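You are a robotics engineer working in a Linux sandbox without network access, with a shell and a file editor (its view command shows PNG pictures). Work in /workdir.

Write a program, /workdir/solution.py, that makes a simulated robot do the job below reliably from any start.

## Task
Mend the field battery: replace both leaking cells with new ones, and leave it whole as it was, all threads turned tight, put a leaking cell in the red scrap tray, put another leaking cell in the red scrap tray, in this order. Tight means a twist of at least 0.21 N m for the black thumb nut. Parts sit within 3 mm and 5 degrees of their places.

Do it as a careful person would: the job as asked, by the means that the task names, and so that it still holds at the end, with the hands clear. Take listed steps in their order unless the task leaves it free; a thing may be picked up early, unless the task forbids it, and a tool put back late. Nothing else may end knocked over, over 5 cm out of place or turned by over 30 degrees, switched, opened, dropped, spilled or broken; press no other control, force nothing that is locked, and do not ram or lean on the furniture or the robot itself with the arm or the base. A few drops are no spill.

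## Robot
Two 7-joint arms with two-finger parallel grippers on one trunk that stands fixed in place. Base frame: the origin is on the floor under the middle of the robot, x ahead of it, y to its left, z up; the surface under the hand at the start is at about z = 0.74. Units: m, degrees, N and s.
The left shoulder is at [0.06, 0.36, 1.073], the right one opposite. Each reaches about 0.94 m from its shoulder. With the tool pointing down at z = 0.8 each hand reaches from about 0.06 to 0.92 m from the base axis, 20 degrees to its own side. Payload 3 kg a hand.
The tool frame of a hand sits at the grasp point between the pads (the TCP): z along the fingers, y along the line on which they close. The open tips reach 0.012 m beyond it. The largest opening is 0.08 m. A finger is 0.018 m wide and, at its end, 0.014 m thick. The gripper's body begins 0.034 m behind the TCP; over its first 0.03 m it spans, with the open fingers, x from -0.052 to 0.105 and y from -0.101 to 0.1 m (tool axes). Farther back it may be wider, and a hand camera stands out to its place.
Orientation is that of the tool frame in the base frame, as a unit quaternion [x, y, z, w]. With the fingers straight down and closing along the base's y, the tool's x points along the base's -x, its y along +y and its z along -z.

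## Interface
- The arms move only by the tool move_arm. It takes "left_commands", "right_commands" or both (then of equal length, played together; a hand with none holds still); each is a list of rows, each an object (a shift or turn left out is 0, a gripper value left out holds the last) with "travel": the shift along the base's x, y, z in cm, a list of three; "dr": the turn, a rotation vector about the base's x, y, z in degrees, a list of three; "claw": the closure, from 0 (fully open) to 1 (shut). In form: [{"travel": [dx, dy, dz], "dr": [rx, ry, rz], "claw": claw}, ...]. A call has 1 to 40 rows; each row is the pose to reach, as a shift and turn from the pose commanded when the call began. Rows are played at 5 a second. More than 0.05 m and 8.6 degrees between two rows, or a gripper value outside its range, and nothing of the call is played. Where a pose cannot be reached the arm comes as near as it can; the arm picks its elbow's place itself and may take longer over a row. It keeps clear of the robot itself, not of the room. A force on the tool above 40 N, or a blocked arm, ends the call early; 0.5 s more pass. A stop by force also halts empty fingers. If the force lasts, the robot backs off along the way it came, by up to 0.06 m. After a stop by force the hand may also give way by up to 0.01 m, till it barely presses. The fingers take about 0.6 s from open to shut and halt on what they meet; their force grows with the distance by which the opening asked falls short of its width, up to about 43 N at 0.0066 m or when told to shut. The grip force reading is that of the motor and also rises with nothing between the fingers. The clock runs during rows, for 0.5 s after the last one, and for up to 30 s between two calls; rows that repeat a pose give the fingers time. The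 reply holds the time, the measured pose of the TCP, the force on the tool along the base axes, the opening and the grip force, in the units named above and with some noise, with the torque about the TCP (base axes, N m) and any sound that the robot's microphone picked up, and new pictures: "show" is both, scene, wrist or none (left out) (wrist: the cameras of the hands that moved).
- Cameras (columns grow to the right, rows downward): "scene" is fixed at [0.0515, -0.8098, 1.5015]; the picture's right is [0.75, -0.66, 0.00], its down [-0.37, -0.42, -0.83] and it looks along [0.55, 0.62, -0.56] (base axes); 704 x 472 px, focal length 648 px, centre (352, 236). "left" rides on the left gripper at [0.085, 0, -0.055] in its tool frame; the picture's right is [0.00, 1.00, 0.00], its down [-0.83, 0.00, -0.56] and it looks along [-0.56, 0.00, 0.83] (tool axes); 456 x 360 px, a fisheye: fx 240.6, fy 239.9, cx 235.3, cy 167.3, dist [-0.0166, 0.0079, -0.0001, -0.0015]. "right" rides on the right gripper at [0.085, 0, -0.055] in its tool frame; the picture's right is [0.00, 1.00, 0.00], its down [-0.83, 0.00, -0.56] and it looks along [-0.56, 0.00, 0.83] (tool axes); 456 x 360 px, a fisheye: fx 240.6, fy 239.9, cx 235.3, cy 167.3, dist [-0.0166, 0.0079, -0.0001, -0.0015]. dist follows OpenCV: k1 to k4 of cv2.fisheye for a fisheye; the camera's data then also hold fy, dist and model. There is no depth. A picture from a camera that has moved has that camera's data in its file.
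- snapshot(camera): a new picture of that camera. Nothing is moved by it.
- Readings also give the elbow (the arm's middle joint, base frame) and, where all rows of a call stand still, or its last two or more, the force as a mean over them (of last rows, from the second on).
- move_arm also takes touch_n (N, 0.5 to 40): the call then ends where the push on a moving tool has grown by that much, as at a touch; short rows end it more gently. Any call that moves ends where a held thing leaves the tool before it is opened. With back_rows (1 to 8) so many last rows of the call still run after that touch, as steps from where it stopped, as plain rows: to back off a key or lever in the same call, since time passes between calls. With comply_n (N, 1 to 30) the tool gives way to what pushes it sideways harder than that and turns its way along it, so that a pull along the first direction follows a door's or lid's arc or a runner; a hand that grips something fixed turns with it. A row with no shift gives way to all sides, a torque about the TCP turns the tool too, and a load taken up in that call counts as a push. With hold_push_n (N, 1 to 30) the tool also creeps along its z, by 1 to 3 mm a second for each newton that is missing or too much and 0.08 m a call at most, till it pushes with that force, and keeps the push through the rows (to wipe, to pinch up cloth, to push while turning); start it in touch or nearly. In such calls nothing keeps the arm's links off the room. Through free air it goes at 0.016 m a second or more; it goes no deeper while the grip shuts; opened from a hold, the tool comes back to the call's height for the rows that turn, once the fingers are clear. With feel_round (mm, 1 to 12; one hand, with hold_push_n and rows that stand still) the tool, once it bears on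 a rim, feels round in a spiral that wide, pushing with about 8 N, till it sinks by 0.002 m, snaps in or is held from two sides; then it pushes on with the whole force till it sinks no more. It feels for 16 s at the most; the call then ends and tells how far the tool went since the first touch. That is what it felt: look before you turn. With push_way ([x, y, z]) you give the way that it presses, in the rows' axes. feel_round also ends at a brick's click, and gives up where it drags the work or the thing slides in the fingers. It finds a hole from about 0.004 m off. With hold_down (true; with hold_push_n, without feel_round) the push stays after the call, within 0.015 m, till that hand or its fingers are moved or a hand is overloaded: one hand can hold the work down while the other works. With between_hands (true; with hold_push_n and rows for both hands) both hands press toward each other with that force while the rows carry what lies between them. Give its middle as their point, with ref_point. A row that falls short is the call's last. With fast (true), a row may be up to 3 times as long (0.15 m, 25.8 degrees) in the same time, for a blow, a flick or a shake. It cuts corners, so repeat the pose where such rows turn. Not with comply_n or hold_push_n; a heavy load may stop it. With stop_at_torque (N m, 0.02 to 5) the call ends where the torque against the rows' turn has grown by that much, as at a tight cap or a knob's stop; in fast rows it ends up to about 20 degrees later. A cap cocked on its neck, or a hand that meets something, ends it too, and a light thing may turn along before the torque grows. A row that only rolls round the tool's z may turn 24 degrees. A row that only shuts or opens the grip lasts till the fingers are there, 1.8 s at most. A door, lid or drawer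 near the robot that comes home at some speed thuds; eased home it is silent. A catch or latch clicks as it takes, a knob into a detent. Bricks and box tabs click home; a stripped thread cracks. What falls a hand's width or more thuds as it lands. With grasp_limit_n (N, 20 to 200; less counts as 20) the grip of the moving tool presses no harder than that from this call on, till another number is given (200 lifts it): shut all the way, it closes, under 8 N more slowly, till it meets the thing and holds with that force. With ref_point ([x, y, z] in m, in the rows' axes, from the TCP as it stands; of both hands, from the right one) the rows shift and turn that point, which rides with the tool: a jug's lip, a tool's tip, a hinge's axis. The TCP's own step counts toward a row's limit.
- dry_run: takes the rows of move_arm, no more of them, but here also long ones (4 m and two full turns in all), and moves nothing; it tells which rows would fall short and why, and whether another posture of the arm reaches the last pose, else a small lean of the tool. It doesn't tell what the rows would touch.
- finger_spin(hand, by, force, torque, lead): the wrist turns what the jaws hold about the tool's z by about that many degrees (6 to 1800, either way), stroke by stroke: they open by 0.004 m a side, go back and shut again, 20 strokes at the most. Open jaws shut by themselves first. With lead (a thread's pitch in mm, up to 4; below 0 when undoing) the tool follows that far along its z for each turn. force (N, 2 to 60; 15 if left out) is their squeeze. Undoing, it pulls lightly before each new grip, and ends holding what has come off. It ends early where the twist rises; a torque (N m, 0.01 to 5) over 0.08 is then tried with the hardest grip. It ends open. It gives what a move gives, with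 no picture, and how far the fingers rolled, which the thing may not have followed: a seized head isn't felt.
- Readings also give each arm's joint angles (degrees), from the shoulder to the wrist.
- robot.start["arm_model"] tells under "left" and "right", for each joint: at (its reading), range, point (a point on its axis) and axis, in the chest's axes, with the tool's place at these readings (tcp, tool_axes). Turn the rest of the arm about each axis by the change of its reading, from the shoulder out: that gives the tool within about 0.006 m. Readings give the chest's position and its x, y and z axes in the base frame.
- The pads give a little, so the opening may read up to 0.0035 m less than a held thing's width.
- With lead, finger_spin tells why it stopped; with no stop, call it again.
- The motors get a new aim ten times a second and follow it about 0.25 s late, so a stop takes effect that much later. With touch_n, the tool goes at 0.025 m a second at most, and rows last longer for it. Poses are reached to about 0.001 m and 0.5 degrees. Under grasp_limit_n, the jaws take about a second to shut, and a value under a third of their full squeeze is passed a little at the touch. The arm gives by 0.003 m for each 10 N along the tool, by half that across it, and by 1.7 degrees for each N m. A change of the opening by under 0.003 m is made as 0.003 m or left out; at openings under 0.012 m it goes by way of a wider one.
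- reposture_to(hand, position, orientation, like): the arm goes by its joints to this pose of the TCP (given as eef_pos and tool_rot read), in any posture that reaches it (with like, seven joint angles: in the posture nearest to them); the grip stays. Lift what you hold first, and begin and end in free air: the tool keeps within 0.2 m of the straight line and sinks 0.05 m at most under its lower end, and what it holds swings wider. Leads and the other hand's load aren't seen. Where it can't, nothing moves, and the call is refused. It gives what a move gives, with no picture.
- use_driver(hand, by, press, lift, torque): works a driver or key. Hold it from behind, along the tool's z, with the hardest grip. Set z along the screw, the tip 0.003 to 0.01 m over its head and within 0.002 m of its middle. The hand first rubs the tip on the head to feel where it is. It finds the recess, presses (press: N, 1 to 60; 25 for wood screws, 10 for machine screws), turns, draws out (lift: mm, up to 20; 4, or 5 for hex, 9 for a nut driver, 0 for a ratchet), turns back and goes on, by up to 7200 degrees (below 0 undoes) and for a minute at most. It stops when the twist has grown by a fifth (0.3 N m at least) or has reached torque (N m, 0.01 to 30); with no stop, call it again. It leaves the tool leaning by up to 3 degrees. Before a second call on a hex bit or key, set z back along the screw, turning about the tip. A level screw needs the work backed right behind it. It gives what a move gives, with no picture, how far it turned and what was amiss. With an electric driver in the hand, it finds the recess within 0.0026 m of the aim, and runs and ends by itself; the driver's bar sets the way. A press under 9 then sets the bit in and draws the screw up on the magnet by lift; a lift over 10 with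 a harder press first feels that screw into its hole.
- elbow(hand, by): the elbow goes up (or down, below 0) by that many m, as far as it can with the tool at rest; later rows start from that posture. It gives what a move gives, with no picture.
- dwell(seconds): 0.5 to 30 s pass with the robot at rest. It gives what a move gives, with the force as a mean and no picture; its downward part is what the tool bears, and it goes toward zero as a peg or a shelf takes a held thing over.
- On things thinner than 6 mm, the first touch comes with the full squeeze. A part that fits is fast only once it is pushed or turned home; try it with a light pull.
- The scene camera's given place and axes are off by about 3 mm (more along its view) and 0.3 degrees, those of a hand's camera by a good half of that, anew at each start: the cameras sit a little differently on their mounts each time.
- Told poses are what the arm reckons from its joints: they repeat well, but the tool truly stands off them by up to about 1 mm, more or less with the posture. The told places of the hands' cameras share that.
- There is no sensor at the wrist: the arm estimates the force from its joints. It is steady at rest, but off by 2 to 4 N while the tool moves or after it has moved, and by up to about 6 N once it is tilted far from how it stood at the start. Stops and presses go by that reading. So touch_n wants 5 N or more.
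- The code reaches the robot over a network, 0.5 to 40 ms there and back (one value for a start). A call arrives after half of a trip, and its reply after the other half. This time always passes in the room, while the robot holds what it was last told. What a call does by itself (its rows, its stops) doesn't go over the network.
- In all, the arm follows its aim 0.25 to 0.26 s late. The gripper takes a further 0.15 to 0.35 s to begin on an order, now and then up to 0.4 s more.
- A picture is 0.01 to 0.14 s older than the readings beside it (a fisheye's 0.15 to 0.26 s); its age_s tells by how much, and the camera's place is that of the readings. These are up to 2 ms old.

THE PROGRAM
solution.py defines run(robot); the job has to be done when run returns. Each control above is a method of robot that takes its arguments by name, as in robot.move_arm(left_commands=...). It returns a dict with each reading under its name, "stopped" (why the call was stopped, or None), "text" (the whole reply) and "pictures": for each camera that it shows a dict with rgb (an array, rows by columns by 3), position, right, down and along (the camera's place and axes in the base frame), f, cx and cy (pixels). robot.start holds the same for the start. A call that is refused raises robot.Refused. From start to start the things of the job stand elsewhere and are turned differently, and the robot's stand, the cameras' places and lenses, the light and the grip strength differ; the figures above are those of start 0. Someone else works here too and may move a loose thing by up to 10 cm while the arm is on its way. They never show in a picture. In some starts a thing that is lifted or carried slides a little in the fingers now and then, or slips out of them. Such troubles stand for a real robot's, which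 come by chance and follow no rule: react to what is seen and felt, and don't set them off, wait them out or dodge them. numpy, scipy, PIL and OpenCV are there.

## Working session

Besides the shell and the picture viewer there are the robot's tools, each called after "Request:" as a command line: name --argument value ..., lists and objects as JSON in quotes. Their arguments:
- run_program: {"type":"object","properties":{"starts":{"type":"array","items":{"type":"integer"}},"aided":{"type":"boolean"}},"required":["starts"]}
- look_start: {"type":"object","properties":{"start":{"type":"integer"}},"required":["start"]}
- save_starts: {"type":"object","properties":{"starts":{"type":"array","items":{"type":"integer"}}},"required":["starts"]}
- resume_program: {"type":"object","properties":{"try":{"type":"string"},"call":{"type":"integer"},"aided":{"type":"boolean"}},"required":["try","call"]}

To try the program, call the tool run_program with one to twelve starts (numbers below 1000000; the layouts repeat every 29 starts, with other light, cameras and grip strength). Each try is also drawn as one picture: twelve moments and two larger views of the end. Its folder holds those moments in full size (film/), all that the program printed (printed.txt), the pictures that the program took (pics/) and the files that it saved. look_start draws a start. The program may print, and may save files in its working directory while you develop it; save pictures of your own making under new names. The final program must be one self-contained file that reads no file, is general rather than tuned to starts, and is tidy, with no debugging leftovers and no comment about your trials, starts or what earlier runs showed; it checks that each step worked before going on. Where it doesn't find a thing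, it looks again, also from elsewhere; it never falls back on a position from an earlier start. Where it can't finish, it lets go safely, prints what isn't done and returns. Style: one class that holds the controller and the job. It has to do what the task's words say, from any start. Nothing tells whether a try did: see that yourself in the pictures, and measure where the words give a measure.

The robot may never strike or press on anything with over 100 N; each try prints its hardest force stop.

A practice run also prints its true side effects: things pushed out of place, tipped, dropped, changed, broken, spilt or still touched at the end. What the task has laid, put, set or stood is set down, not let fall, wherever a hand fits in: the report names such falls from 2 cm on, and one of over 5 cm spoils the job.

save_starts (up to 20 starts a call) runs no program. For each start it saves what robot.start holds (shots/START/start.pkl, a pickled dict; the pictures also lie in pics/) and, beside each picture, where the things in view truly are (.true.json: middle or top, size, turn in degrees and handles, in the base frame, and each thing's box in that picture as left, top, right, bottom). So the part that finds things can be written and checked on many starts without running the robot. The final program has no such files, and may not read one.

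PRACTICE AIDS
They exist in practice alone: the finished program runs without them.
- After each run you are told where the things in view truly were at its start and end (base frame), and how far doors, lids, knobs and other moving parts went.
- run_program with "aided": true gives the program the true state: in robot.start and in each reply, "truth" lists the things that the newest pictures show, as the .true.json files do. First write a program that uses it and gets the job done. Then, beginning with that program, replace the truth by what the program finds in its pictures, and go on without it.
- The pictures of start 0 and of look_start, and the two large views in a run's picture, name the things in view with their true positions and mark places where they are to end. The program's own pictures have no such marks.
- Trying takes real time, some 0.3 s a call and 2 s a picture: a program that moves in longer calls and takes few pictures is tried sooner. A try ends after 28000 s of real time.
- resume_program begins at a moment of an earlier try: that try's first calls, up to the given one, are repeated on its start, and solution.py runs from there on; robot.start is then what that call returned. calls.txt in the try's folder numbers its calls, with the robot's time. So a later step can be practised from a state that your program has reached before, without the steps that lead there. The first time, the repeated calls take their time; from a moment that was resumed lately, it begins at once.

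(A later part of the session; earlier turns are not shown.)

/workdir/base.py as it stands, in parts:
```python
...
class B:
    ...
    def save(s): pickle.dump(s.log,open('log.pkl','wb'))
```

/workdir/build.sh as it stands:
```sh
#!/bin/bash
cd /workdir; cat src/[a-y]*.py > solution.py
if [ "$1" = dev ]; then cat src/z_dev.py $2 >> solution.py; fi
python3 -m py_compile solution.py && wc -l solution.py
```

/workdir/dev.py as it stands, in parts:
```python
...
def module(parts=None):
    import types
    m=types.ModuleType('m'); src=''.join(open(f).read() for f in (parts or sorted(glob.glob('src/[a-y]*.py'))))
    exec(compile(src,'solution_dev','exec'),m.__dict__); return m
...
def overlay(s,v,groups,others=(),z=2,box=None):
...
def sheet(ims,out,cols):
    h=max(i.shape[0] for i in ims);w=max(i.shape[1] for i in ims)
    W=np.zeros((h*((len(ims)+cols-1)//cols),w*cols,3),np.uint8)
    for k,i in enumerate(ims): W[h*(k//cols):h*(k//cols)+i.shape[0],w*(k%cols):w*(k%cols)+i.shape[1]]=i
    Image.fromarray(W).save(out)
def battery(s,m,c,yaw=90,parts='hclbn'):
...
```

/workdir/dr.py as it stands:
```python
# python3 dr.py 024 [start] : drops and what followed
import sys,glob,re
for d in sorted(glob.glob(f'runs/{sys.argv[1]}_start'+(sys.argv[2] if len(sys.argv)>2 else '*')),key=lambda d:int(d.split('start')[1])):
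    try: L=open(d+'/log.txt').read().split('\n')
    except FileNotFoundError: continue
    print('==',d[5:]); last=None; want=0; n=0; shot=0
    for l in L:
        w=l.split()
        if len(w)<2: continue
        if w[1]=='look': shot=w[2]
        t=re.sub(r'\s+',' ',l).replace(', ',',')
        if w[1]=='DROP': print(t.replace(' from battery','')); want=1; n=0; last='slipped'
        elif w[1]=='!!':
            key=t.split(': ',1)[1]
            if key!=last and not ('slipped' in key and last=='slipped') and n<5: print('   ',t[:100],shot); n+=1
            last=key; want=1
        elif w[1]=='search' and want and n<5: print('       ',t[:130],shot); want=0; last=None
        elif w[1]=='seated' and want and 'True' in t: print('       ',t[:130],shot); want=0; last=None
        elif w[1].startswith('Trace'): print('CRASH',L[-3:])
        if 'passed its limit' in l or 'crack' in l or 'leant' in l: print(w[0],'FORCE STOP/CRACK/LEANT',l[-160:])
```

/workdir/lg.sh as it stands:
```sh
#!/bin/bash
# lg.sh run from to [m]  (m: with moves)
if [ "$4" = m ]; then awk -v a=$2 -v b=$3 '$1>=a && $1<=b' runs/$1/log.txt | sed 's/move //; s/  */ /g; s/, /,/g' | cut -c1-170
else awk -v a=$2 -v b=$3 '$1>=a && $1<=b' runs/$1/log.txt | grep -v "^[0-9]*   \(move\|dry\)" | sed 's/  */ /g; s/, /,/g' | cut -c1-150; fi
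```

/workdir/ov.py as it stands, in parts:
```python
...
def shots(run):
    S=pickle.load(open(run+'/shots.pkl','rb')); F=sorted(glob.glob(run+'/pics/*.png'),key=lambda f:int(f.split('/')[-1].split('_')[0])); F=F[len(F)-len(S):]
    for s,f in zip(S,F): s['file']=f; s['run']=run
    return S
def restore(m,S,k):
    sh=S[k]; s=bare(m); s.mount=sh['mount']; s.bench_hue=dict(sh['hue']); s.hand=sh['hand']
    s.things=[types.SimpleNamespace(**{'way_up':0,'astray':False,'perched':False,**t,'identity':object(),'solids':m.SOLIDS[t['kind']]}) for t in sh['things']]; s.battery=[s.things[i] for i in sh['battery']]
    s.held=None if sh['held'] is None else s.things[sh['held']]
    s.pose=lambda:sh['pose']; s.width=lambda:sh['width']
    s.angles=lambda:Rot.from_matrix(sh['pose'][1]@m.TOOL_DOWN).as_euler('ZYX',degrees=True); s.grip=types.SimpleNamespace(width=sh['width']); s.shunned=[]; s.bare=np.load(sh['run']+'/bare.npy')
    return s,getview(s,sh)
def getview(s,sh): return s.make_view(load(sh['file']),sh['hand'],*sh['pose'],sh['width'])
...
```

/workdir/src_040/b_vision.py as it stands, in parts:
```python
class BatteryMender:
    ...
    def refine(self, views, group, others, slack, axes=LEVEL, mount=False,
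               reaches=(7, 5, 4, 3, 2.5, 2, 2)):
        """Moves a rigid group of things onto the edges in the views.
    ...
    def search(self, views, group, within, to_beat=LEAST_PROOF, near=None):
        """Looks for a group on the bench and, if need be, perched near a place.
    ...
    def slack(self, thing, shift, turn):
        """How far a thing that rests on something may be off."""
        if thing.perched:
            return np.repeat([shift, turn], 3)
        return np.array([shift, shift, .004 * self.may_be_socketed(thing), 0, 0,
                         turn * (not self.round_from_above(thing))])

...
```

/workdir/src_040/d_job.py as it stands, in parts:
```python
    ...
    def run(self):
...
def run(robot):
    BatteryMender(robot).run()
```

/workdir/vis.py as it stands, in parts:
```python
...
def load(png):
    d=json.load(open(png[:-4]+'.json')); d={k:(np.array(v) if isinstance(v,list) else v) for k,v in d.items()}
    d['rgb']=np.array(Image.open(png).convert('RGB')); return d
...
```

```bash
cd /workdir && python3 - <<'EOF'
import pickle,numpy as np
S=pickle.load(open('/workdir/runs/041_start33/shots.pkl','rb'))
last=None
for i,s in enumerate(S):
    if not s['truth'] or not 50<i<300: continue
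    for t in s['truth']:
        if 'nut' in t['name']:
            key=tuple(np.round(t['centre'],2))
            last=last or set()
            if key not in last: print(i,s['n'],np.round(t['centre'],3).tolist(),t['tilt']); last.add(key)
EOF
./lg.sh 041_start33 302 330 | grep "nut" | cut -c1-130
```

```text
51 223 [0.585, 0.21, 0.833] 0
51 223 [0.432, -0.079, 0.748] 0
53 272 [0.584, 0.21, 0.846] 0
54 282 [0.163, 0.121, 0.061] 90
83 371 [0.384, 0.213, 0.875] 74
84 376 [0.388, 0.238, 0.748] 0
96 418 [0.448, 0.224, 0.867] 0
97 423 [0.448, 0.224, 0.748] 0
254 1029 [0.353, 0.226, 0.748] 0
265 1064 [0.353, 0.225, 0.748] 0
266 1068 [0.586, 0.21, 0.867] 0
269 1081 [0.584, 0.21, 0.841] 0
302 fit nut 0.90 at [0.4315,-0.079,0.7475] h-15.0 up 1.0 moved [-0.7,-0.6,0.0] err [-0.5,-0.0,-0.5] tilt 0
302 fit nut 0.11 at [0.5821,0.2108,0.8415] h89.7 up 1.0 moved [-2.9,0.8,0.5] err [150.1,289.8,93.5] tilt 0
302 fit nut 0.20 at [0.5836,0.2105,0.8326] h89.7 up 1.0 moved [-1.3,0.5,-0.9] err [151.6,289.5,84.6] tilt 0
302 seated nut False err [113.0,282.9,119.6] tilt 0
302 search nut False 0.03 PERCHED [0.545,0.2039,0.8676] up 1.00 err [113.0,282.9,119.6] tilt 0 4.6s
321 search nut True 0.36 [0.4713,-0.1322,0.7475] up 1.00 err [39.3,-53.2,-0.5] tilt 0 5.0s
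321 take nut [left] t503.9
325 fit nut 0.35 at [0.4703,-0.1328,0.7475] h0.0 up 1.0 moved [-1.0,-0.7,0.0] err [38.3,-53.8,-0.5] tilt 0
325 search nut False 0.36 [0.4703,-0.1328,0.7475] up 1.00 err [38.3,-53.8,-0.5] tilt 0 0.2s
328 fit nut 0.24 at [0.4706,-0.1315,0.7475] h0.0 up 1.0 moved [0.2,1.3,0.0] err [38.6,-52.5,-0.5] tilt 0
328 search nut False 0.12 [0.4703,-0.1328,0.7475] up 1.00 err [38.3,-53.8,-0.5] tilt 0 0.2s
328 !! take: the nut is not where it was
328 recover nut [left] t521.8
```

```bash
cd /workdir && cat > nat.py <<'EOF'
import glob,re,collections
C=collections.Counter(); n=0
for d in sorted(glob.glob('runs/0[1-9]*_start*')):
    try: L=open(d+'/log.txt').read().split('\n')
    except FileNotFoundError: continue
    if not any(' calibrate' in l for l in L[:400]): continue
    n+=1; drop=-9; last=-1
    for i,l in enumerate(L):
        w=l.split()
        if len(w)>1 and w[1]=='DROP': drop=int(w[0])
        if len(w)>1 and w[1]=='!!' and 'slipped' in l and int(w[0])-drop>1 and int(w[0])!=last:
            last=int(w[0]); mv=[x for x in L[max(0,i-3):i] if ' move ' in x][-1:]
            m=re.search(r't([\d.]+) (\d+)r (\[.*?\]).*-> (\[.*?\])',mv[0]) if mv else None
            kind=re.search('the (.*) slipped',l).group(1); C[kind]+=1
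            print(d[5:],w[0],w[2],kind,*(m.groups()[2:] if m else ()))
print(n,C)
EOF
python3 nat.py
```

```text
017_start5 247 take: new cell [0.0, 0.0, 8.26] [0.7798, -0.1961, 0.8915]
018_start7 209 park: leaking cell [-10.7, 45.57, -0.08] [0.5336, 0.358, 0.9111]
018_start8 392 take: bar [0.0, 0.0, 9.15] [0.4957, -0.0013, 0.8616]
022_start11 156 park: nut [0.05, 0.02, -11.25] [0.5759, -0.0474, 0.8359]
022_start11 310 take: new cell [0.0, 0.0, 2.8] [0.6129, -0.311, 0.8267]
022_start14 237 park: leaking cell [-13.92, 36.31, 0.02] [0.5399, 0.1739, 0.9115]
022_start14 864 take: leaking cell [0.0, 0.0, 9.07] [0.4952, 0.3037, 0.912]
022_start4 192 take: bar [0.0, 0.0, 2.8] [0.5847, 0.0505, 0.856]
022_start5 328 take: bar [0.0, 0.0, 2.8] [0.4961, -0.0656, 0.7817]
022_start5 704 take: bar [0.0, 0.0, 2.8] [0.4961, -0.0638, 0.7752]
024_start16 310 park: leaking cell [2.57, 20.81, -0.06] [0.3935, 0.2874, 0.9123]
025_start20 921 take: leaking cell [0.0, 0.0, 9.33] [0.3715, 0.5941, 0.8742]
025_start21 597 take: new cell [0.0, 0.0, 2.8] [0.5033, -0.0962, 0.821]
025_start22 218 take: bar [0.0, 0.0, 2.8] [0.4048, 0.0975, 0.776]
025_start22 280 take: link [0.0, 0.0, 4.23] [0.5848, -0.0011, 0.8738]
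025_start23 280 take: leaking cell [0.0, 0.0, 8.39] [0.6354, 0.0739, 0.9146]
036_start28 282 seat: new cell [-9.57, 12.26, -0.04] [0.5839, 0.0258, 0.9127]
036_start30 221 park: leaking cell [0.04, 0.13, -11.08] [0.352, 0.3201, 0.8642]
041_start32 264 park: bar [-23.53, -7.98, -0.03] [0.4803, -0.0531, 0.8741]
041_start32 588 take: link [0.0, 0.0, 1.7] [0.4165, 0.3206, 0.7706]
041_start33 876 take: new cell [0.0, 0.0, 2.8] [0.6272, -0.2611, 0.8206]
041_start33 939 take: link [0.0, 0.0, 10.28] [0.4157, 0.5128, 0.8731]
041_start34 256 park: nut [-0.07, 0.12, -11.13] [0.5776, 0.0497, 0.7682]
041_start36 194 take: link [0.0, 0.0, 1.7] [0.6344, -0.048, 0.8322]
44 Counter({'leaking cell': 7, 'bar': 6, 'new cell': 5, 'link': 4, 'nut': 2})
```

```bash
cd /workdir && python3 dr.py 041 34 | tail -6 | cut -c1-135; python3 dr.py 041 37 | cut -c1-135; python3 dr.py 041 38 | tail -9| cut -c1-135; python3 dr.py 041 35 | cut -c1-135
```

```text
    665 !! recover: the new cell is nowhere to be seen #166
        690 search new cell False 0.05 PERCHED [0.6822,-0.0712,0.8275] up -1.00 err [-6.8,5.8,34.5] tilt 164 2.5s #174
    709 !! recover: the new cell is nowhere to be seen #182
        734 search new cell False 0.05 PERCHED [0.6822,-0.0712,0.8275] up -1.00 err [-6.8,5.8,34.5] tilt 164 2.4s #190
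    753 !! recover: the new cell is nowhere to be seen #198
CRASH ['1018   move r t1583.4 1r [] 0.0  -> [0.4805, -0.4996, 1.0395] [0.2, 20.0, 0.0] F[0.8, 1.3, 0.5] T0.05 w0.0796 j7 -16.3 ', '1019
== 041_start37
154 DROP nut at [-0.105,0.094,0.134]
        180 search nut True 0.39 [0.5756,0.0948,0.7475] up 1.00 err [-3.4,-4.2,-0.5] tilt 0 4.7s #28
328 DROP new cell at [0.001,0.023,0.138]
        355 search new cell False 0.38 PERCHED [0.6796,0.0215,0.7772] up 1.00 err [-3.4,-5.5,-0.8] tilt 0 2.6s #71
    393 !! seat: the holder is not where it was #80
        419 search new cell False 0.37 PERCHED [0.685,0.0267,0.7782] up 1.00 err [-3.0,-5.3,0.2] tilt 0 3.2s #88
457 DROP new cell at [-0.0,0.025,0.1]
        484 search new cell False 0.08 PERCHED [0.6818,0.0293,0.8186] up 1.00 err [-9.2,-6.7,24.6] tilt 19 2.6s #105
    503 !! recover: the new cell is nowhere to be seen #113
        528 search new cell False 0.09 PERCHED [0.6818,0.0293,0.8186] up 1.00 err [-9.2,-6.7,24.6] tilt 19 2.5s #121
    547 !! recover: the new cell is nowhere to be seen #129
        572 search new cell False 0.10 PERCHED [0.6818,0.0293,0.8186] up 1.00 err [-9.2,-6.7,24.6] tilt 19 2.0s #137
    591 !! recover: the new cell is nowhere to be seen #145
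        616 search new cell True 0.46 PERCHED [0.6945,0.0347,0.786] up 0.98 err [3.5,-1.3,-8.0] tilt 19 2.9s #153
649 DROP new cell at [0.082,0.254,0.081]
        676 search new cell False 0.02 [0.7636,0.259,0.7991] up 1.00 err [0.6,1.0,29.1] tilt 0 3.4s #169
792 DROP link at [0.0,-0.0,0.144]
        818 search holder False 0.21 [0.6852,0.0104,0.74] up 1.00 3.2s #208
830 DROP link at [-0.001,0.002,0.091]
        857 search holder False 0.16 [0.6852,0.0104,0.74] up 1.00 2.6s #219
872 DROP link at [-0.157,0.27,0.134]
        898 search leaking cell False 0.18 [0.4445,0.2515,0.7705] up -1.00 err [5.5,-8.5,0.5] tilt 180 0.9s #230
956 DROP link at [-0.222,-0.277,0.114]
        983 search bar True 0.52 [0.5232,-0.0191,0.746] up 1.00 err [5.2,15.9,-0.0] tilt 0 1.3s #255
1023 DROP link at [0.002,0.092,0.114]
        1050 search holder False 0.22 [0.6839,0.0114,0.74] up 1.00 2.9s #272
    1055 !! take: the link is not where it was #273
        1080 search link True 0.36 [0.4712,0.522,0.7615] up -0.50 err [3.4,2.3,-0.3] tilt 120 3.7s #281
1096 DROP link at [0.019,0.403,0.182]
        1122 search link False 0.00 [0.4639,0.5156,0.7615] up -0.50 err [-294.9,7.9,-2.2] tilt 0 0.1s #292
    1137 !! seat: the holder is not where it was #296
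1140 DROP link at [0.08,0.36,0.136]
        1166 search link False 0.00 [0.4639,0.5156,0.7615] up -0.50 err [-308.9,146.9,-2.2] tilt 0 0.2s #304
    1181 !! seat: the holder is not where it was #308
        1189 search link False 0.47 [0.7659,0.3842,0.7465] up 1.00 err [-3.1,3.2,-0.0] tilt 0 0.6s #310
    1230 !! seat: the holder is not where it was #322
        1238 search link False 0.46 [0.7656,0.3844,0.7465] up 1.00 err [-3.4,3.4,-0.0] tilt 0 0.6s #324
    1279 !! seat: the holder is not where it was #336
        1314 search holder False 0.17 [0.6884,0.0083,0.74] up 1.00 2.9s #346
    1329 !! seat: the holder is not where it was #350
        1364 search holder False 0.17 [0.6884,0.0083,0.74] up 1.00 2.4s #360
    1379 !! seat: the holder is not where it was #364
CRASH ['1441   move l t2209.7 1r [] 0.0  -> [0.4795, 0.4995, 1.0399] [-0.4, 19.9, -0.1] F[0.5, 1.0, -1.5] T0.06 w0.08 j7 -54.9 ', '1442
    817 !! take: something is in the way to the leaking cell #155
        843 search leaking cell True 0.72 [0.6462,0.1187,0.7565] up 0.00 err [1.2,-0.3,0.5] tilt 90 2.8s #163
    852 !! take: something is in the way to the leaking cell #165
        878 search leaking cell True 0.76 [0.6461,0.1188,0.7565] up 0.00 err [1.1,-0.2,0.5] tilt 90 2.8s #173
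    887 !! take: something is in the way to the leaking cell #175
        913 search leaking cell True 0.74 [0.6464,0.1188,0.7565] up 0.00 err [1.4,-0.2,0.5] tilt 90 2.7s #183
    922 !! take: something is in the way to the leaking cell #185
        948 search leaking cell True 0.79 [0.6467,0.1183,0.7565] up 0.00 err [1.7,-0.7,0.5] tilt 90 1.9s #193
    957 !! take: something is in the way to the leaking cell #195
== 041_start35
89 DROP nut at [-0.033,-0.145,0.134]
        115 search nut False 0.06 PERCHED [0.5519,-0.0953,0.8674] up 1.00 err [136.9,1.7,119.4] tilt 180 4.8s #23
369 DROP link at [0.001,0.001,0.116]
        396 seated link True err [-0.6,0.2,-0.0] tilt 0 #85
412 DROP link at [0.0,0.0,0.134]
        438 search link True 0.70 [0.6947,0.038,0.7615] up -0.50 err [-0.2,-0.3,-0.3] tilt 120 2.7s #97
    445 !! take: something is in the way to the link #98
        469 search link True 0.76 PERCHED [0.6949,0.0377,0.7591] up -0.46 err [-0.2,-0.6,-2.2] tilt 120 6.2s #105
    476 !! take: something is in the way to the link #106
        500 search link True 0.68 [0.6956,0.0385,0.7615] up -0.50 err [0.8,0.2,-0.3] tilt 120 6.0s #113
    507 !! take: something is in the way to the link #114
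        531 search link True 0.69 [0.6944,0.0377,0.7615] up -0.50 err [-0.5,-0.5,-0.3] tilt 120 6.1s #121
    540 !! take: something is in the way to the link #123
        564 search link True 0.70 [0.6943,0.038,0.7615] up -0.50 err [-0.6,-0.3,-0.3] tilt 120 6.0s #130
    573 !! take: something is in the way to the link #132
657 DROP link at [-0.151,-0.266,0.133]
        683 search link True 0.79 [0.4294,-0.2137,0.7465] up 1.00 err [-0.6,0.3,0.0] tilt 0 1.7s #161
728 DROP bar at [-0.018,0.001,0.117]
        755 search bar True 0.74 [0.5118,0.0498,0.746] up 1.00 err [-0.2,-0.2,-0.0] tilt 180 6.3s #181
    765 !! take: the bar had to be moved clear first #182
        791 search nut True 0.95 [0.4087,0.1308,0.7475] up 1.00 err [-0.3,-0.2,-0.5] tilt 0 1.9s #190
    825 !! take: the fingers missed the link #198
        851 search link True 0.79 [0.543,0.1456,0.761] up 0.00 err [0.5,-0.5,-0.0] tilt 90 2.4s #206
863 DROP link at [-0.061,0.096,0.035]
870 DROP link at [-0.216,0.244,0.129]
        897 search link True 0.81 [0.3856,0.182,0.7465] up 1.00 err [-0.4,0.0,0.0] tilt 0 2.3s #218
```

```bash
cd /workdir && ./lg.sh 041_start37 20 425 | grep "fit holder\|fit nut\|fit new\|fit bar\|calib\|seated\|grip" | cut -c1-135 | awk 'NR<14 || NR%2==0' | head -60; python3 - <<'EOF'
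import pickle,numpy as np
for r in (37,36,38):
    S=pickle.load(open(f'/workdir/runs/041_start{r}/shots.pkl','rb'))
    print({h:np.round(v*1000,1).tolist() for h,v in S[-1]['mount'].items()})
EOF
```

```text
24 calibrate [right] t41.8
36 fit holder 0.81 at [0.6848,-0.0006,0.74] h89.9 up 1.0 moved [-0.2,-0.2,0.0] 
36 fit nut 0.97 at [0.6844,-0.1606,0.8335] h89.9 up 1.0 moved [-0.0,0.0,0.0] err [-0.6,-0.6,0.5] tilt 0
39 fit holder 0.81 at [0.6848,-0.0016,0.74] h89.9 up 1.0 moved [0.0,-1.0,0.0] 
39 fit nut 0.87 at [0.6845,-0.1616,0.8335] h89.9 up 1.0 moved [0.0,-0.0,0.0] err [-0.5,-1.6,0.5] tilt 0
85 fit nut 0.86 at [0.6846,-0.1596,0.8469] h89.9 up 1.0 moved [-0.4,-0.7,1.0] err [0.6,0.4,0.9] tilt 0
90 grip nut 0.86 [-0.8,0.0,5.3] pitch 0.0 tilt 0.1 err [-1.3,0.1,0.9] tilt 0
95 fit nut 0.91 at [0.5772,-0.1118,0.7475] h-150.8 up 1.0 moved [0.2,0.2,0.0] err [0.2,0.2,-0.5] tilt 0
101 fit holder 0.86 at [0.6809,0.0021,0.74] h89.7 up 1.0 moved [-3.9,3.7,0.0] 
101 fit nut 1.00 at [0.6817,0.1622,0.8335] h89.7 up 1.0 moved [-0.0,0.1,0.0] err [-3.3,2.2,0.5] tilt 0
104 fit holder 0.87 at [0.6814,0.0029,0.74] h89.7 up 1.0 moved [0.5,0.9,0.0] 
104 fit nut 0.93 at [0.6823,0.1633,0.8335] h89.7 up 1.0 moved [-0.0,0.2,0.0] err [-2.7,3.3,0.5] tilt 0
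150 fit nut 0.21 at [0.6819,0.1628,0.8466] h89.7 up 1.0 moved [-0.0,-0.0,0.0] err [-0.1,-1.2,0.6] tilt 0
180 fit holder 0.43 at [0.6806,-0.0001,0.74] h90.4 up 1.0 moved [-0.8,-3.0,0.0] 
180 fit new cell 0.72 at [0.7886,-0.2306,0.7702] h0.0 up 1.0 moved [-1.7,-0.8,-1.3] err [-0.4,-2.6,0.2] tilt 0
180 seated nut False err [-2.9,-2.5,119.9] tilt 0
188 fit nut 0.86 at [0.5756,0.0946,0.7475] h0.0 up 1.0 moved [0.1,0.4,0.0] err [-3.4,-4.4,-0.5] tilt 0
196 grip nut 0.33 [-0.2,-0.1,7.4] pitch -0.2 tilt 0.1 err [-3.9,-0.9,-0.0] tilt 0
207 fit holder 0.90 at [0.6829,0.0035,0.74] h90.2 up 1.0 moved [2.3,3.5,0.0] 
210 fit holder 0.84 at [0.6829,0.0038,0.74] h90.2 up 1.0 moved [0.0,0.4,0.0] 
213 fit bar 0.81 at [0.6824,0.0036,0.8198] h90.2 up 1.0 moved [-0.3,-0.2,-0.2] err [-0.6,-0.4,-0.2] tilt 0
223 fit bar 0.92 at [0.4968,-0.0001,0.746] h90.3 up 1.0 moved [0.5,0.5,0.0] err [-0.2,-0.1,0.0] tilt 0
232 fit holder 0.84 at [0.68,0.0054,0.74] h90.1 up 1.0 moved [-0.4,-0.6,0.0] 
250 fit holder 0.80 at [0.6805,0.0057,0.74] h90.2 up 1.0 moved [0.5,0.3,0.0] 
261 grip leaking cell 0.33 [-0.6,-0.1,23.1] pitch 0.0 tilt 0.1 err [-0.2,1.0,-0.3] tilt 180
274 fit holder 0.69 at [0.6803,0.0058,0.74] h90.1 up 1.0 moved [0.0,0.2,0.0] 
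293 fit new cell 0.71 at [0.6306,-0.2598,0.7755] h0.0 up -1.0 moved [-1.3,2.5,1.5] err [-0.4,0.2,-0.5] tilt 180
299 fit new cell 0.73 at [0.63,-0.2596,0.7761] h0.0 up -1.0 moved [-0.1,0.1,0.2] err [-1.0,0.4,-0.9] tilt 179
303 fit holder 0.81 at [0.6823,0.0027,0.74] h90.2 up 1.0 moved [2.0,-3.1,0.0] 
306 fit holder 0.81 at [0.6823,0.0033,0.74] h90.4 up 1.0 moved [-0.1,0.5,0.0] 
311 fit new cell 0.70 at [0.6827,-0.0193,0.7783] h29.9 up -1.0 moved [0.1,-0.1,0.0] err [-0.3,-0.3,0.3] tilt 180
319 fit new cell 0.91 at [0.7886,-0.2278,0.7693] h0.0 up 1.0 moved [-0.1,0.8,-0.7] err [-0.4,0.2,-0.7] tilt 0
326 grip new cell 0.87 [-0.8,0.4,21.3] pitch -0.2 tilt 0.1 err [-1.2,0.9,-0.9] tilt 0
355 fit holder 0.40 at [0.6793,-0.0001,0.74] h90.1 up 1.0 moved [-3.3,-3.2,0.0] 
355 fit nut 0.39 at [0.5742,-0.115,0.7475] h-150.8 up 1.0 moved [-2.7,-2.1,0.0] err [-2.8,-3.0,-0.5] tilt 0
355 fit new cell 0.39 at [0.6796,0.0215,0.7772] h90.1 up 1.0 moved [0.4,-1.4,-1.1] err [-3.4,-5.5,-0.8] tilt 0
355 seated link True err [-4.5,-4.1,-0.0] tilt 0
360 fit new cell 0.48 at [0.6833,0.0247,0.7734] h133.9 up 1.0 moved [-1.1,2.3,2.1] err [0.3,-2.3,-4.6] tilt 0
368 fit new cell 0.70 at [0.6797,0.0267,0.779] h134.0 up 1.0 moved [-0.1,0.1,0.3] err [-3.3,-0.3,1.0] tilt 0
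374 fit new cell 0.22 at [0.6807,0.0272,0.7792] h134.0 up 1.0 moved [-0.0,-0.0,0.0] err [-1.3,0.2,0.2] tilt 2
378 fit holder 0.48 at [0.6797,0.0012,0.74] h90.5 up 1.0 moved [0.4,1.2,0.0] 
382 fit holder 0.49 at [0.6801,0.0015,0.74] h90.3 up 1.0 moved [0.4,0.4,0.0] 
387 fit holder 0.63 at [0.6797,0.0032,0.74] h90.3 up 1.0 moved [-0.4,1.6,0.0] 
419 fit holder 0.45 at [0.6839,0.0038,0.74] h89.1 up 1.0 moved [4.2,0.7,0.0] 
419 fit nut 0.44 at [0.5742,-0.1151,0.7475] h-150.8 up 1.0 moved [-0.0,-0.1,0.0] err [-2.8,-3.1,-0.5] tilt 0
419 fit new cell 0.37 at [0.685,0.0267,0.7782] h89.1 up 1.0 moved [0.8,-0.1,-0.1] err [-3.0,-5.3,0.2] tilt 0
419 seated link True err [-3.5,-4.1,-0.0] tilt 0
424 fit new cell 0.55 at [0.6854,0.0312,0.7752] h37.9 up 1.0 moved [-3.4,2.1,2.1] err [-2.6,-0.8,-2.8] tilt 0
{'left': [0.2, -2.9, -1.4, 0.9, 4.7, 1.8], 'right': [0.2, 0.3, 2.2, 0.1, 3.5, 1.4]}
{'left': [1.0, 1.9, 1.4, 3.4, 3.5, 0.8], 'right': [0.9, -0.4, -0.4, -0.5, 2.5, -4.6]}
{'left': [-0.2, 0.8, 1.8, 4.9, 3.5, 5.5], 'right': [2.0, -1.4, -3.9, -0.4, 6.3, 3.1]}
```

```bash
cd /workdir && cat ov.py; ls *.py | tr '\n' ' '; ./lg.sh 041_start37 0 36 m | cut -c1-150
```

```text
# python3 ov.py RUN out.png cols zoom shot... : overlays of the model as it stood when the NEXT picture was taken (or 'p' suffix: prior)
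from dev import *
import sys,types
def shots(run):
    S=pickle.load(open(run+'/shots.pkl','rb')); F=sorted(glob.glob(run+'/pics/*.png'),key=lambda f:int(f.split('/')[-1].split('_')[0])); F=F[len(F)-len(S):]
    for s,f in zip(S,F): s['file']=f; s['run']=run
    return S
def restore(m,S,k):
    sh=S[k]; s=bare(m); s.mount=sh['mount']; s.bench_hue=dict(sh['hue']); s.hand=sh['hand']
    s.things=[types.SimpleNamespace(**{'way_up':0,'astray':False,'perched':False,**t,'identity':object(),'solids':m.SOLIDS[t['kind']]}) for t in sh['things']]; s.battery=[s.things[i] for i in sh['battery']]
    s.held=None if sh['held'] is None else s.things[sh['held']]
    s.pose=lambda:sh['pose']; s.width=lambda:sh['width']
    s.angles=lambda:Rot.from_matrix(sh['pose'][1]@m.TOOL_DOWN).as_euler('ZYX',degrees=True); s.grip=types.SimpleNamespace(width=sh['width']); s.shunned=[]; s.bare=np.load(sh['run']+'/bare.npy')
    return s,getview(s,sh)
def getview(s,sh): return s.make_view(load(sh['file']),sh['hand'],*sh['pose'],sh['width'])
if __name__=='__main__':
    m=module(); run=sys.argv[1]; S=shots(run); ims=[]; z=float(sys.argv[4])
    for a in sys.argv[5:]:
        k=int(a.rstrip('cr')); s,v=restore(m,S,k)
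        im=cv2.resize(paint(v),None,fx=2,fy=2) if a.endswith('c') else overlay(s,v,[] if a.endswith('r') else [[t] for t in s.things if np.linalg.norm(t.pos-v.eye)<.45])
        im=cv2.resize(im,None,fx=z/2,fy=z/2,interpolation=cv2.INTER_AREA); cv2.putText(im,a,(5,20),0,.6,(255,255,0),2); ims.append(im)
    sheet(ims,sys.argv[2],int(sys.argv[3]))
att.py base.py crop.py dev.py dr.py ed.py exp1.py mkres.py mont.py nat.py nz.py nz2.py ov.py sm.py solution.py t1.py t10.py t11.py t12.py t2.py t3.py t4.py t5.py t6.py t7.py t8.py t9.py tq.py vis.py x_drop.py x_exp.py x_exp_link.py x_nut.py x_probe.py x_res.py x_tq.py 0 take_stock [None] t0.0
1 l t2.3 9r [-21.49,19.17,-1.95] -> [0.3793,0.4796,1.0195] [0.0,-0.1,0.0] F[1.2,-0.8,0.1] T-0.03 w0.08 j7 -13.7 
2 r t4.9 10r [-17.14,-30.09,-2.73] -> [0.3797,-0.4802,1.0201] [0.1,-0.1,0.1] F[-1.5,0.6,-0.1] T0.06 w0.08 j7 -11.4 
3 r t5.6 1r [] 0.0 -> [0.3799,-0.48,1.0201] [0.0,0.0,0.0] F[-1.6,0.3,-0.2] T0.09 w0.08 j7 -11.3 
4 r t7.9 9r [12.01,26.0,5.99] -> [0.4996,-0.22,1.0795] [-0.0,19.9,-0.2] F[-1.0,-1.2,-0.7] T0.03 w0.08 j7 14.0 
5 look #0
6 r t9.5 5r [14.04,-4.0,-5.95] -> [0.6404,-0.2607,1.0198] [0.0,0.0,0.3] F[-0.5,0.0,-0.3] T0.05 w0.08 j7 9.4 
7 look #1
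8 r t12.1 10r [-26.04,-21.93,0.02] -> [0.3797,-0.4794,1.021] [0.1,-0.1,0.1] F[1.1,0.3,-0.2] T0.12 w0.08 j7 -12.0 
9 l t12.8 1r [] 0.0 -> [0.3797,0.4797,1.0199] [0.0,-0.1,0.0] F[-2.3,1.2,-0.5] T0.11 w0.08 j7 -13.7 
10 l t15.1 9r [12.03,-25.97,6.01] -> [0.5005,0.2199,1.0799] [0.1,20.1,-0.1] F[-0.5,1.7,0.2] T0.08 w0.08 j7 13.7 
11 look #2
12 l t16.7 5r [13.95,4.01,-5.99] -> [0.6395,0.2602,1.0199] [-0.2,0.2,0.1] F[-2.2,0.6,0.4] T-0.02 w0.08 j7 10.4 
13 look #3
13 search holder True 0.50 [0.6844,-0.001,0.74] up 1.00 3.0s
13 search tray True 0.44 [0.5955,0.3082,0.76] up 1.00 err [-1.5,0.2,0.0] tilt 0 0.6s
13 search new cell True 0.66 [0.7902,-0.2298,0.7715] up 1.00 err [1.2,-1.8,1.5] tilt 0 1.8s
13 search new cell True 0.63 [0.6336,-0.262,0.7744] up -1.00 err [2.6,-2.0,-1.6] tilt 180 1.1s
13 read_cells [left] t16.7
14 l t25.8 9r [-0.51,-26.12,-14.49] -> [0.6346,-0.0012,0.8752] [-0.1,-0.1,0.0] F[-0.7,0.4,-0.3] T-0.03 w0.08 j7 36.6 
15 look #4
15 fit holder 0.70 at [0.6819,-0.0009,0.74] h90.1 up 1.0 moved [-2.6,0.1,0.0] 
15 calibrate [left] t25.8
16 l t27.2 3r [4.72,3.03,5.48] -> [0.6816,0.0297,0.9297] [0.3,-0.1,-0.0] F[-0.5,-1.8,-0.5] T0.03 w0.08 j7 31.9 
17 look #5
18 l t28.6 4r [0.01,7.94,-5.47] -> [0.6822,0.1093,0.8749] [-0.2,-0.2,0.0] F[0.0,-0.8,0.9] T0.02 w0.08 j7 25.5 
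19 look #6
20 l t31.7 13r [-0.05,-1.02,1.01] -> [0.6813,0.0987,0.8858] [-89.7,0.3,0.2] F[-1.0,-0.1,-0.3] T0.0 w0.08 j7 -55.7 
21 look #7
22 l t34.9 13r [0.05,-1.96,-0.08] -> [0.6818,0.0797,0.8849] [179.8,-0.0,-0.1] F[-1.7,0.0,-0.1] T0.08 w0.08 j7 -137.6 
23 look #8
24 l t41.8 24r [-30.18,40.03,13.51] -> [0.3802,0.4791,1.0196] [0.2,-0.2,-0.1] F[-1.1,-0.7,0.4] T0.03 w0.08 j7 -34.1 
24 calibrate [right] t41.8
25 r t45.4 15r [30.24,44.58,-9.08] -> [0.6825,-0.033,0.93] [-0.0,0.1,-0.1] F[0.2,0.4,-0.2] T-0.01 w0.08 j7 30.5 
26 look #9
27 r t46.8 4r [-0.03,-8.05,-5.5] -> [0.6825,-0.1143,0.8752] [-0.1,0.1,-0.1] F[0.4,0.5,-0.5] T0.1 w0.08 j7 24.3 
28 look #10
29 r t49.9 13r [-0.03,1.08,0.98] -> [0.6821,-0.1042,0.8851] [90.0,0.0,0.2] F[0.9,-0.8,0.9] T0.02 w0.08 j7 -57.6 
30 look #11
31 r t53.1 13r [0.01,2.07,-0.01] -> [0.6821,-0.0826,0.8844] [179.9,0.0,0.1] F[-0.4,-0.8,-0.1] T0.05 w0.08 j7 -138.4 
32 look #12
32 mend [right] t53.1
32 take nut [right] t53.1
33 grasp [0.0,0.0,6.0] [90.0,0.0,0.0] w0.0293 o0.053 gap 0.012 easy True merit 0.064 0.2s
34 r t57.9 13r [0.24,-7.78,1.56] -> [0.684,-0.1611,0.9008] [90.2,-0.4,-0.2] F[0.5,-0.2,-1.5] T0.14 w0.08 j7 -63.3 
35 r t59.0 1r [] 0.33375 -> [0.6841,-0.1602,0.9002] [90.2,0.1,0.1] F[0.9,-0.3,-1.2] T0.18 w0.053 j7 -63.1 
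36 look #13
36 fit holder 0.81 at [0.6848,-0.0006,0.74] h89.9 up 1.0 moved [-0.2,-0.2,0.0] 
36 fit nut 0.97 at [0.6844,-0.1606,0.8335] h89.9 up 1.0 moved [-0.0,0.0,0.0] err [-0.6,-0.6,0.5] tilt 0
```

```bash
cd /workdir && ./build.sh dev >/dev/null; cat dev.py | head -40; cat > t13.py <<'EOF'
# calibration bench: redo both calibrations offline, compare with the truth
from ov import *
import sys,copy
m=module()
def truth_holder(sh):
    n=[t['centre'] for t in sh['truth'] if t['name']=='clamp bar']; return np.array(n[0][:2]) if n else None
def one(run,show=False):
    S=shots(run); out=[]
    for first in (5,9):
        s,_=restore(m,S,first); s.mount={h:np.zeros(6) for h in s.mount}
        views=[getview(s,S[k]) for k in range(first,first+4)]
        others=[t for t in s.things if t not in s.battery]
        tr=next(x for x in (truth_holder(S[k]) for k in range(0,9)) if x is not None)
        p0=s.battery[0].pos
        sc=s.fit_mount(views) if hasattr(s,'fit_mount') else s.refine(views,s.battery,others,s.slack(s.battery[0],.004,2),mount=True,reaches=(10,8,6,4,3,2.5,2,2))
        out.append(f"{s.hand[0]} {sc:.2f} e0 {np.round((p0[:2]-tr)*1000,1)} e {np.round((s.battery[0].pos[:2]-tr)*1000,1)} m {np.round(s.mount[s.hand]*1000,1)}")
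        if show and first==5: sheet([overlay(s,v,[s.battery]) for v in views],'v/a.png',2)
    print(run[5:],' | '.join(out),flush=True)
for r in sys.argv[1:]: one(r,len(sys.argv)==2)
EOF
python3 t13.py runs/041_start37
```

```text
import numpy as np, cv2, json, pickle, glob, re
from PIL import Image
from scipy.spatial.transform import Rotation as Rot
from vis import load
def module(parts=None):
    import types
    m=types.ModuleType('m'); src=''.join(open(f).read() for f in (parts or sorted(glob.glob('src/[a-y]*.py'))))
    exec(compile(src,'solution_dev','exec'),m.__dict__); return m
def bare(m):
    s=m.BatteryMender.__new__(m.BatteryMender); s.mount={h:np.zeros(6) for h in('left','right')}; s.things=[]; s.held=None; s.bench_hue={}; G=m.GRID; s.bare=(abs(G[...,0]-.55)<.2)&(abs(G[...,1])<.55); return s
def probe(run):
    J=json.load(open(run+'/log.json')); F=sorted(glob.glob(run+'/pics/*.png'))[3:]
    return [(t,c,load(f),tr,l) for (t,c,tr,l),f in zip(J,F)]
def pk(run):
    return [(t,c,r['pictures'][c],r.get('truth'),l) for t,c,r,l in pickle.load(open(run+'/log.pkl','rb'))]
def view(s,e):
    t,c,p,tr,l=e
    return s.make_view(p,c,np.array(l[c+'_eef_pos']),Rot.from_quat(l[c+'_tool_rot']).as_matrix(),l[c+'_grip_width'])
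def overlay(s,v,groups,others=(),z=2,box=None):
    im=cv2.resize(v.told['rgb'],None,fx=z,fy=z,interpolation=cv2.INTER_CUBIC)
    im=(255*(im/255.)**.75).astype(np.uint8)
    for g in groups:
        o=[t for h in groups if h is not g for t in h]+list(others)
        P,px,n=s.traces(v,g,o)
        if not len(P): continue
        gap,w=s.nearest_edges(v,px,n,2)
        for p,a,b in zip(px,gap,w):
            cv2.circle(im,tuple(np.round(((p+.5)*z-.5)*16).astype(int)),14,(0,255,0) if abs(a)<1.3 and b>.3 else (255,0,255),-1,cv2.LINE_AA,4)
    if box is not None: im=im[box[1]*z:box[3]*z,box[0]*z:box[2]*z]
    return im
def sheet(ims,out,cols):
    h=max(i.shape[0] for i in ims);w=max(i.shape[1] for i in ims)
    W=np.zeros((h*((len(ims)+cols-1)//cols),w*cols,3),np.uint8)
    for k,i in enumerate(ims): W[h*(k//cols):h*(k//cols)+i.shape[0],w*(k%cols):w*(k%cols)+i.shape[1]]=i
    Image.fromarray(W).save(out)
def battery(s,m,c,yaw=90,parts='hclbn'):
    R=s.yawed(yaw); c=np.array([c[0],c[1],.74]); T=[s.thing('holder',c,R)]
    at=lambda u,z:c+R@[u,0,z]
    for i,u in enumerate(m.POCKETS): T.append(s.thing('new cell',at(u,.0383),R@(m.FLIPPED if i%2==0 else np.eye(3))))
    for u in(-.092,0,.092): T.append(s.thing('link',at(u,.0675),R))
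041_start37 l 0.70 e0 [-3.1 -0.9] e [-2.8 -3.5] m [ 0.2 -2.9 -1.4  0.9  4.7  1.8] | r 0.90 e0 [-2.8 -3.5] e [ 0.  -0.4] m [0.2 0.3 2.2 0.1 3.5 1.4]
```

```bash
cd /workdir && python3 t13.py runs/041_start3[2-9] runs/036_start* runs/025_start* runs/024_start* | sed 's/  */ /g' | cut -c1-190; python3 t13.py runs/041_start37 >/dev/null; python3 -c "
from PIL import Image; i=Image.open('/workdir/v/a.png'); i.resize((i.width*2//3,i.height*2//3),Image.LANCZOS).save('/workdir/v/a.png')"
```

```text
041_start32 l 0.91 e0 [-0.3 -1. ] e [-0.3 0.7] m [-1.9 0.5 2.9 2.3 0.9 1. ] | r 0.86 e0 [-0.3 0.7] e [0.3 0.5] m [-0.6 0.9 2.1 -1.8 4.3 -1.2]
041_start33 l 0.89 e0 [-0.1 2. ] e [-0.4 0.5] m [ 0.1 -1.8 -1.1 1.9 2.9 2.1] | r 0.90 e0 [-0.4 0.5] e [-0. 0.9] m [-0.4 1.2 0.6 -1. 3.6 -0.6]
041_start34 l 0.89 e0 [-0.2 -0.8] e [-0.2 -0.1] m [-0.2 -0.1 0.2 -0.9 3.3 -0.6] | r 0.91 e0 [-0.2 -0.1] e [-1.3 1.3] m [-1.3 -1.7 0.2 0.1 0.1 -3.9]
041_start35 l 0.92 e0 [ 1.5 -1.1] e [-0.4 0.2] m [-1.8 1.6 2.8 2. 1.9 0.9] | r 0.91 e0 [-0.4 0.2] e [ 0.3 -0.3] m [ 2.1 -0.3 -2.6 4.4 -0.6 -3.6]
041_start36 l 0.87 e0 [ 2.8 -1.1] e [0.1 0.5] m [1. 1.9 1.4 3.4 3.5 0.8] | r 0.92 e0 [0.1 0.5] e [-0.1 -0.1] m [ 0.9 -0.4 -0.4 -0.5 2.5 -4.6]
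041_start37 l 0.70 e0 [-3.1 -0.9] e [-2.8 -3.5] m [ 0.2 -2.9 -1.4 0.9 4.7 1.8] | r 0.90 e0 [-2.8 -3.5] e [ 0. -0.4] m [0.2 0.3 2.2 0.1 3.5 1.4]
041_start38 l 0.86 e0 [2.8 0.8] e [0.3 0.4] m [-0.2 0.8 1.8 4.9 3.5 5.5] | r 0.87 e0 [0.3 0.4] e [ 0.7 -0.2] m [ 2. -1.4 -3.9 -0.4 6.3 3.1]
041_start39 l 0.89 e0 [-0.2 -2.4] e [0.1 0.2] m [-1.9 2.8 0.4 -0.3 3.4 0.2] | r 0.89 e0 [0.1 0.2] e [0.3 0.2] m [-2. -0.2 -0.2 3.7 2.5 2.2]
036_start25 l 0.89 e0 [1.2 3.5] e [0.9 1.8] m [ 0.3 -0.8 -0.6 2.4 3.5 7.1] | r 0.89 e0 [0.9 1.8] e [-0.2 0.4] m [ 0.4 -2.1 0.2 1.9 2.4 -5.8]
036_start26 l 0.89 e0 [-0.1 0.2] e [0.5 0.8] m [-1.2 0.5 1.2 6.7 2.2 -2.9] | r 0.83 e0 [0.5 0.8] e [-0.5 0.3] m [-3. -0. 2.2 0.3 1.2 -8.8]
036_start27 l 0.92 e0 [-1. 0.2] e [-1.2 1.1] m [ 0.8 1.6 -3.2 1.9 1. 5.9] | r 0.89 e0 [-1.2 1.1] e [-0.2 0.7] m [ 0.4 0.1 -1.2 1.7 1.4 -11.2]
036_start28 l 0.89 e0 [-0.3 0.7] e [0.6 0. ] m [-1.2 1.3 0.1 2.2 0.5 2.8] | r 0.89 e0 [0.6 0. ] e [-0.7 0.2] m [-1.5 0.9 0.5 -0.2 0.7 0.5]
036_start30 l 0.88 e0 [-0.8 -1.5] e [-0. 0.2] m [ 0.3 1.1 -2.2 1.5 4.6 -0.2] | r 0.89 e0 [-0. 0.2] e [-0.1 0.6] m [-0.2 0.7 -1.8 0.4 2.2 4.4]
036_start31 l 0.89 e0 [ 0.1 -0.1] e [-0.3 -0.3] m [-0.6 -0. 0.9 1.5 2.2 0.9] | r 0.86 e0 [-0.3 -0.3] e [0. 0.1] m [-1.9 -0.5 0.6 0.8 1.8 -5.5]
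025_start19 l 0.91 e0 [0.1 0.4] e [0.3 0.3] m [ 1. -0.4 -1.1 3.3 2.5 -4. ] | r 0.86 e0 [0.3 0.3] e [-0.8 1.1] m [ 0.6 1.2 -0.2 2.7 7. -1.1]
025_start20 l 0.89 e0 [0.2 0.8] e [-0.4 -0.1] m [-2.6 -0.6 2.7 -1.3 0.7 8.1] | r 0.90 e0 [-0.4 -0.1] e [ 0.1 -0.1] m [ 0.7 1.3 1.8 -1.6 2.2 -2.2]
025_start21 l 0.92 e0 [ 0.4 -0.1] e [0.4 0. ] m [-0.4 0.5 0.8 4. 0.2 -5.2] | r 0.86 e0 [0.4 0. ] e [0.4 0.4] m [-0.8 1.5 -1.4 3.8 2.2 1.7]
025_start22 l 0.89 e0 [0.8 0.7] e [1. 0.7] m [-0.1 -1.1 -0.4 2.2 3. -8.8] | r 0.91 e0 [1. 0.7] e [-0. 0.1] m [-1.2 -0.6 0.8 3.2 1.1 -2.6]
025_start23 l 0.88 e0 [-0.8 1. ] e [0.5 0.8] m [-3. -0.7 2.1 0.5 1.6 1.5] | r 0.87 e0 [0.5 0.8] e [-0.4 0.1] m [-3. -0. 4.1 2.2 2.8 -2. ]
025_start24 l 0.85 e0 [-0.4 0.3] e [-0.3 -0.3] m [-0.6 0.2 -1.4 3.4 3.4 -2.6] | r 0.85 e0 [-0.3 -0.3] e [-0.3 0.5] m [ 2. 0.7 0.1 -0.6 4.8 -0.5]
024_start15 l 0.91 e0 [ 2.9 -1.3] e [-0.1 -0.3] m [-0.7 1.4 2. -0.2 2.5 3.3] | r 0.87 e0 [-0.1 -0.3] e [-0.2 0. ] m [-0.5 1.1 0.8 -1.3 5.2 5.8]
024_start16 l 0.89 e0 [-1.9 -1.2] e [1. 1.] m [ 1.1 0.5 -5.1 -0. 0.7 2.1] | r 0.90 e0 [1. 1.] e [ 0.5 -0.6] m [-1.5 0.2 0.4 -1.5 2.7 2.9]
024_start17 l 0.91 e0 [-1.5 0. ] e [0.1 0. ] m [-2.8 0. 2.7 5. 0.5 -0.4] | r 0.91 e0 [0.1 0. ] e [ 0.2 -1. ] m [-2.6 0.3 3.5 -1. 1.9 1. ]
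024_start18 l 0.90 e0 [-0. -2.4] e [-0.4 0.1] m [ 0.5 2.4 -0.5 1.6 1.3 -0.1] | r 0.88 e0 [-0.4 0.1] e [-1.2 1.2] m [ 0.7 -1.7 -1. 1.3 0.6 -6.4]
```

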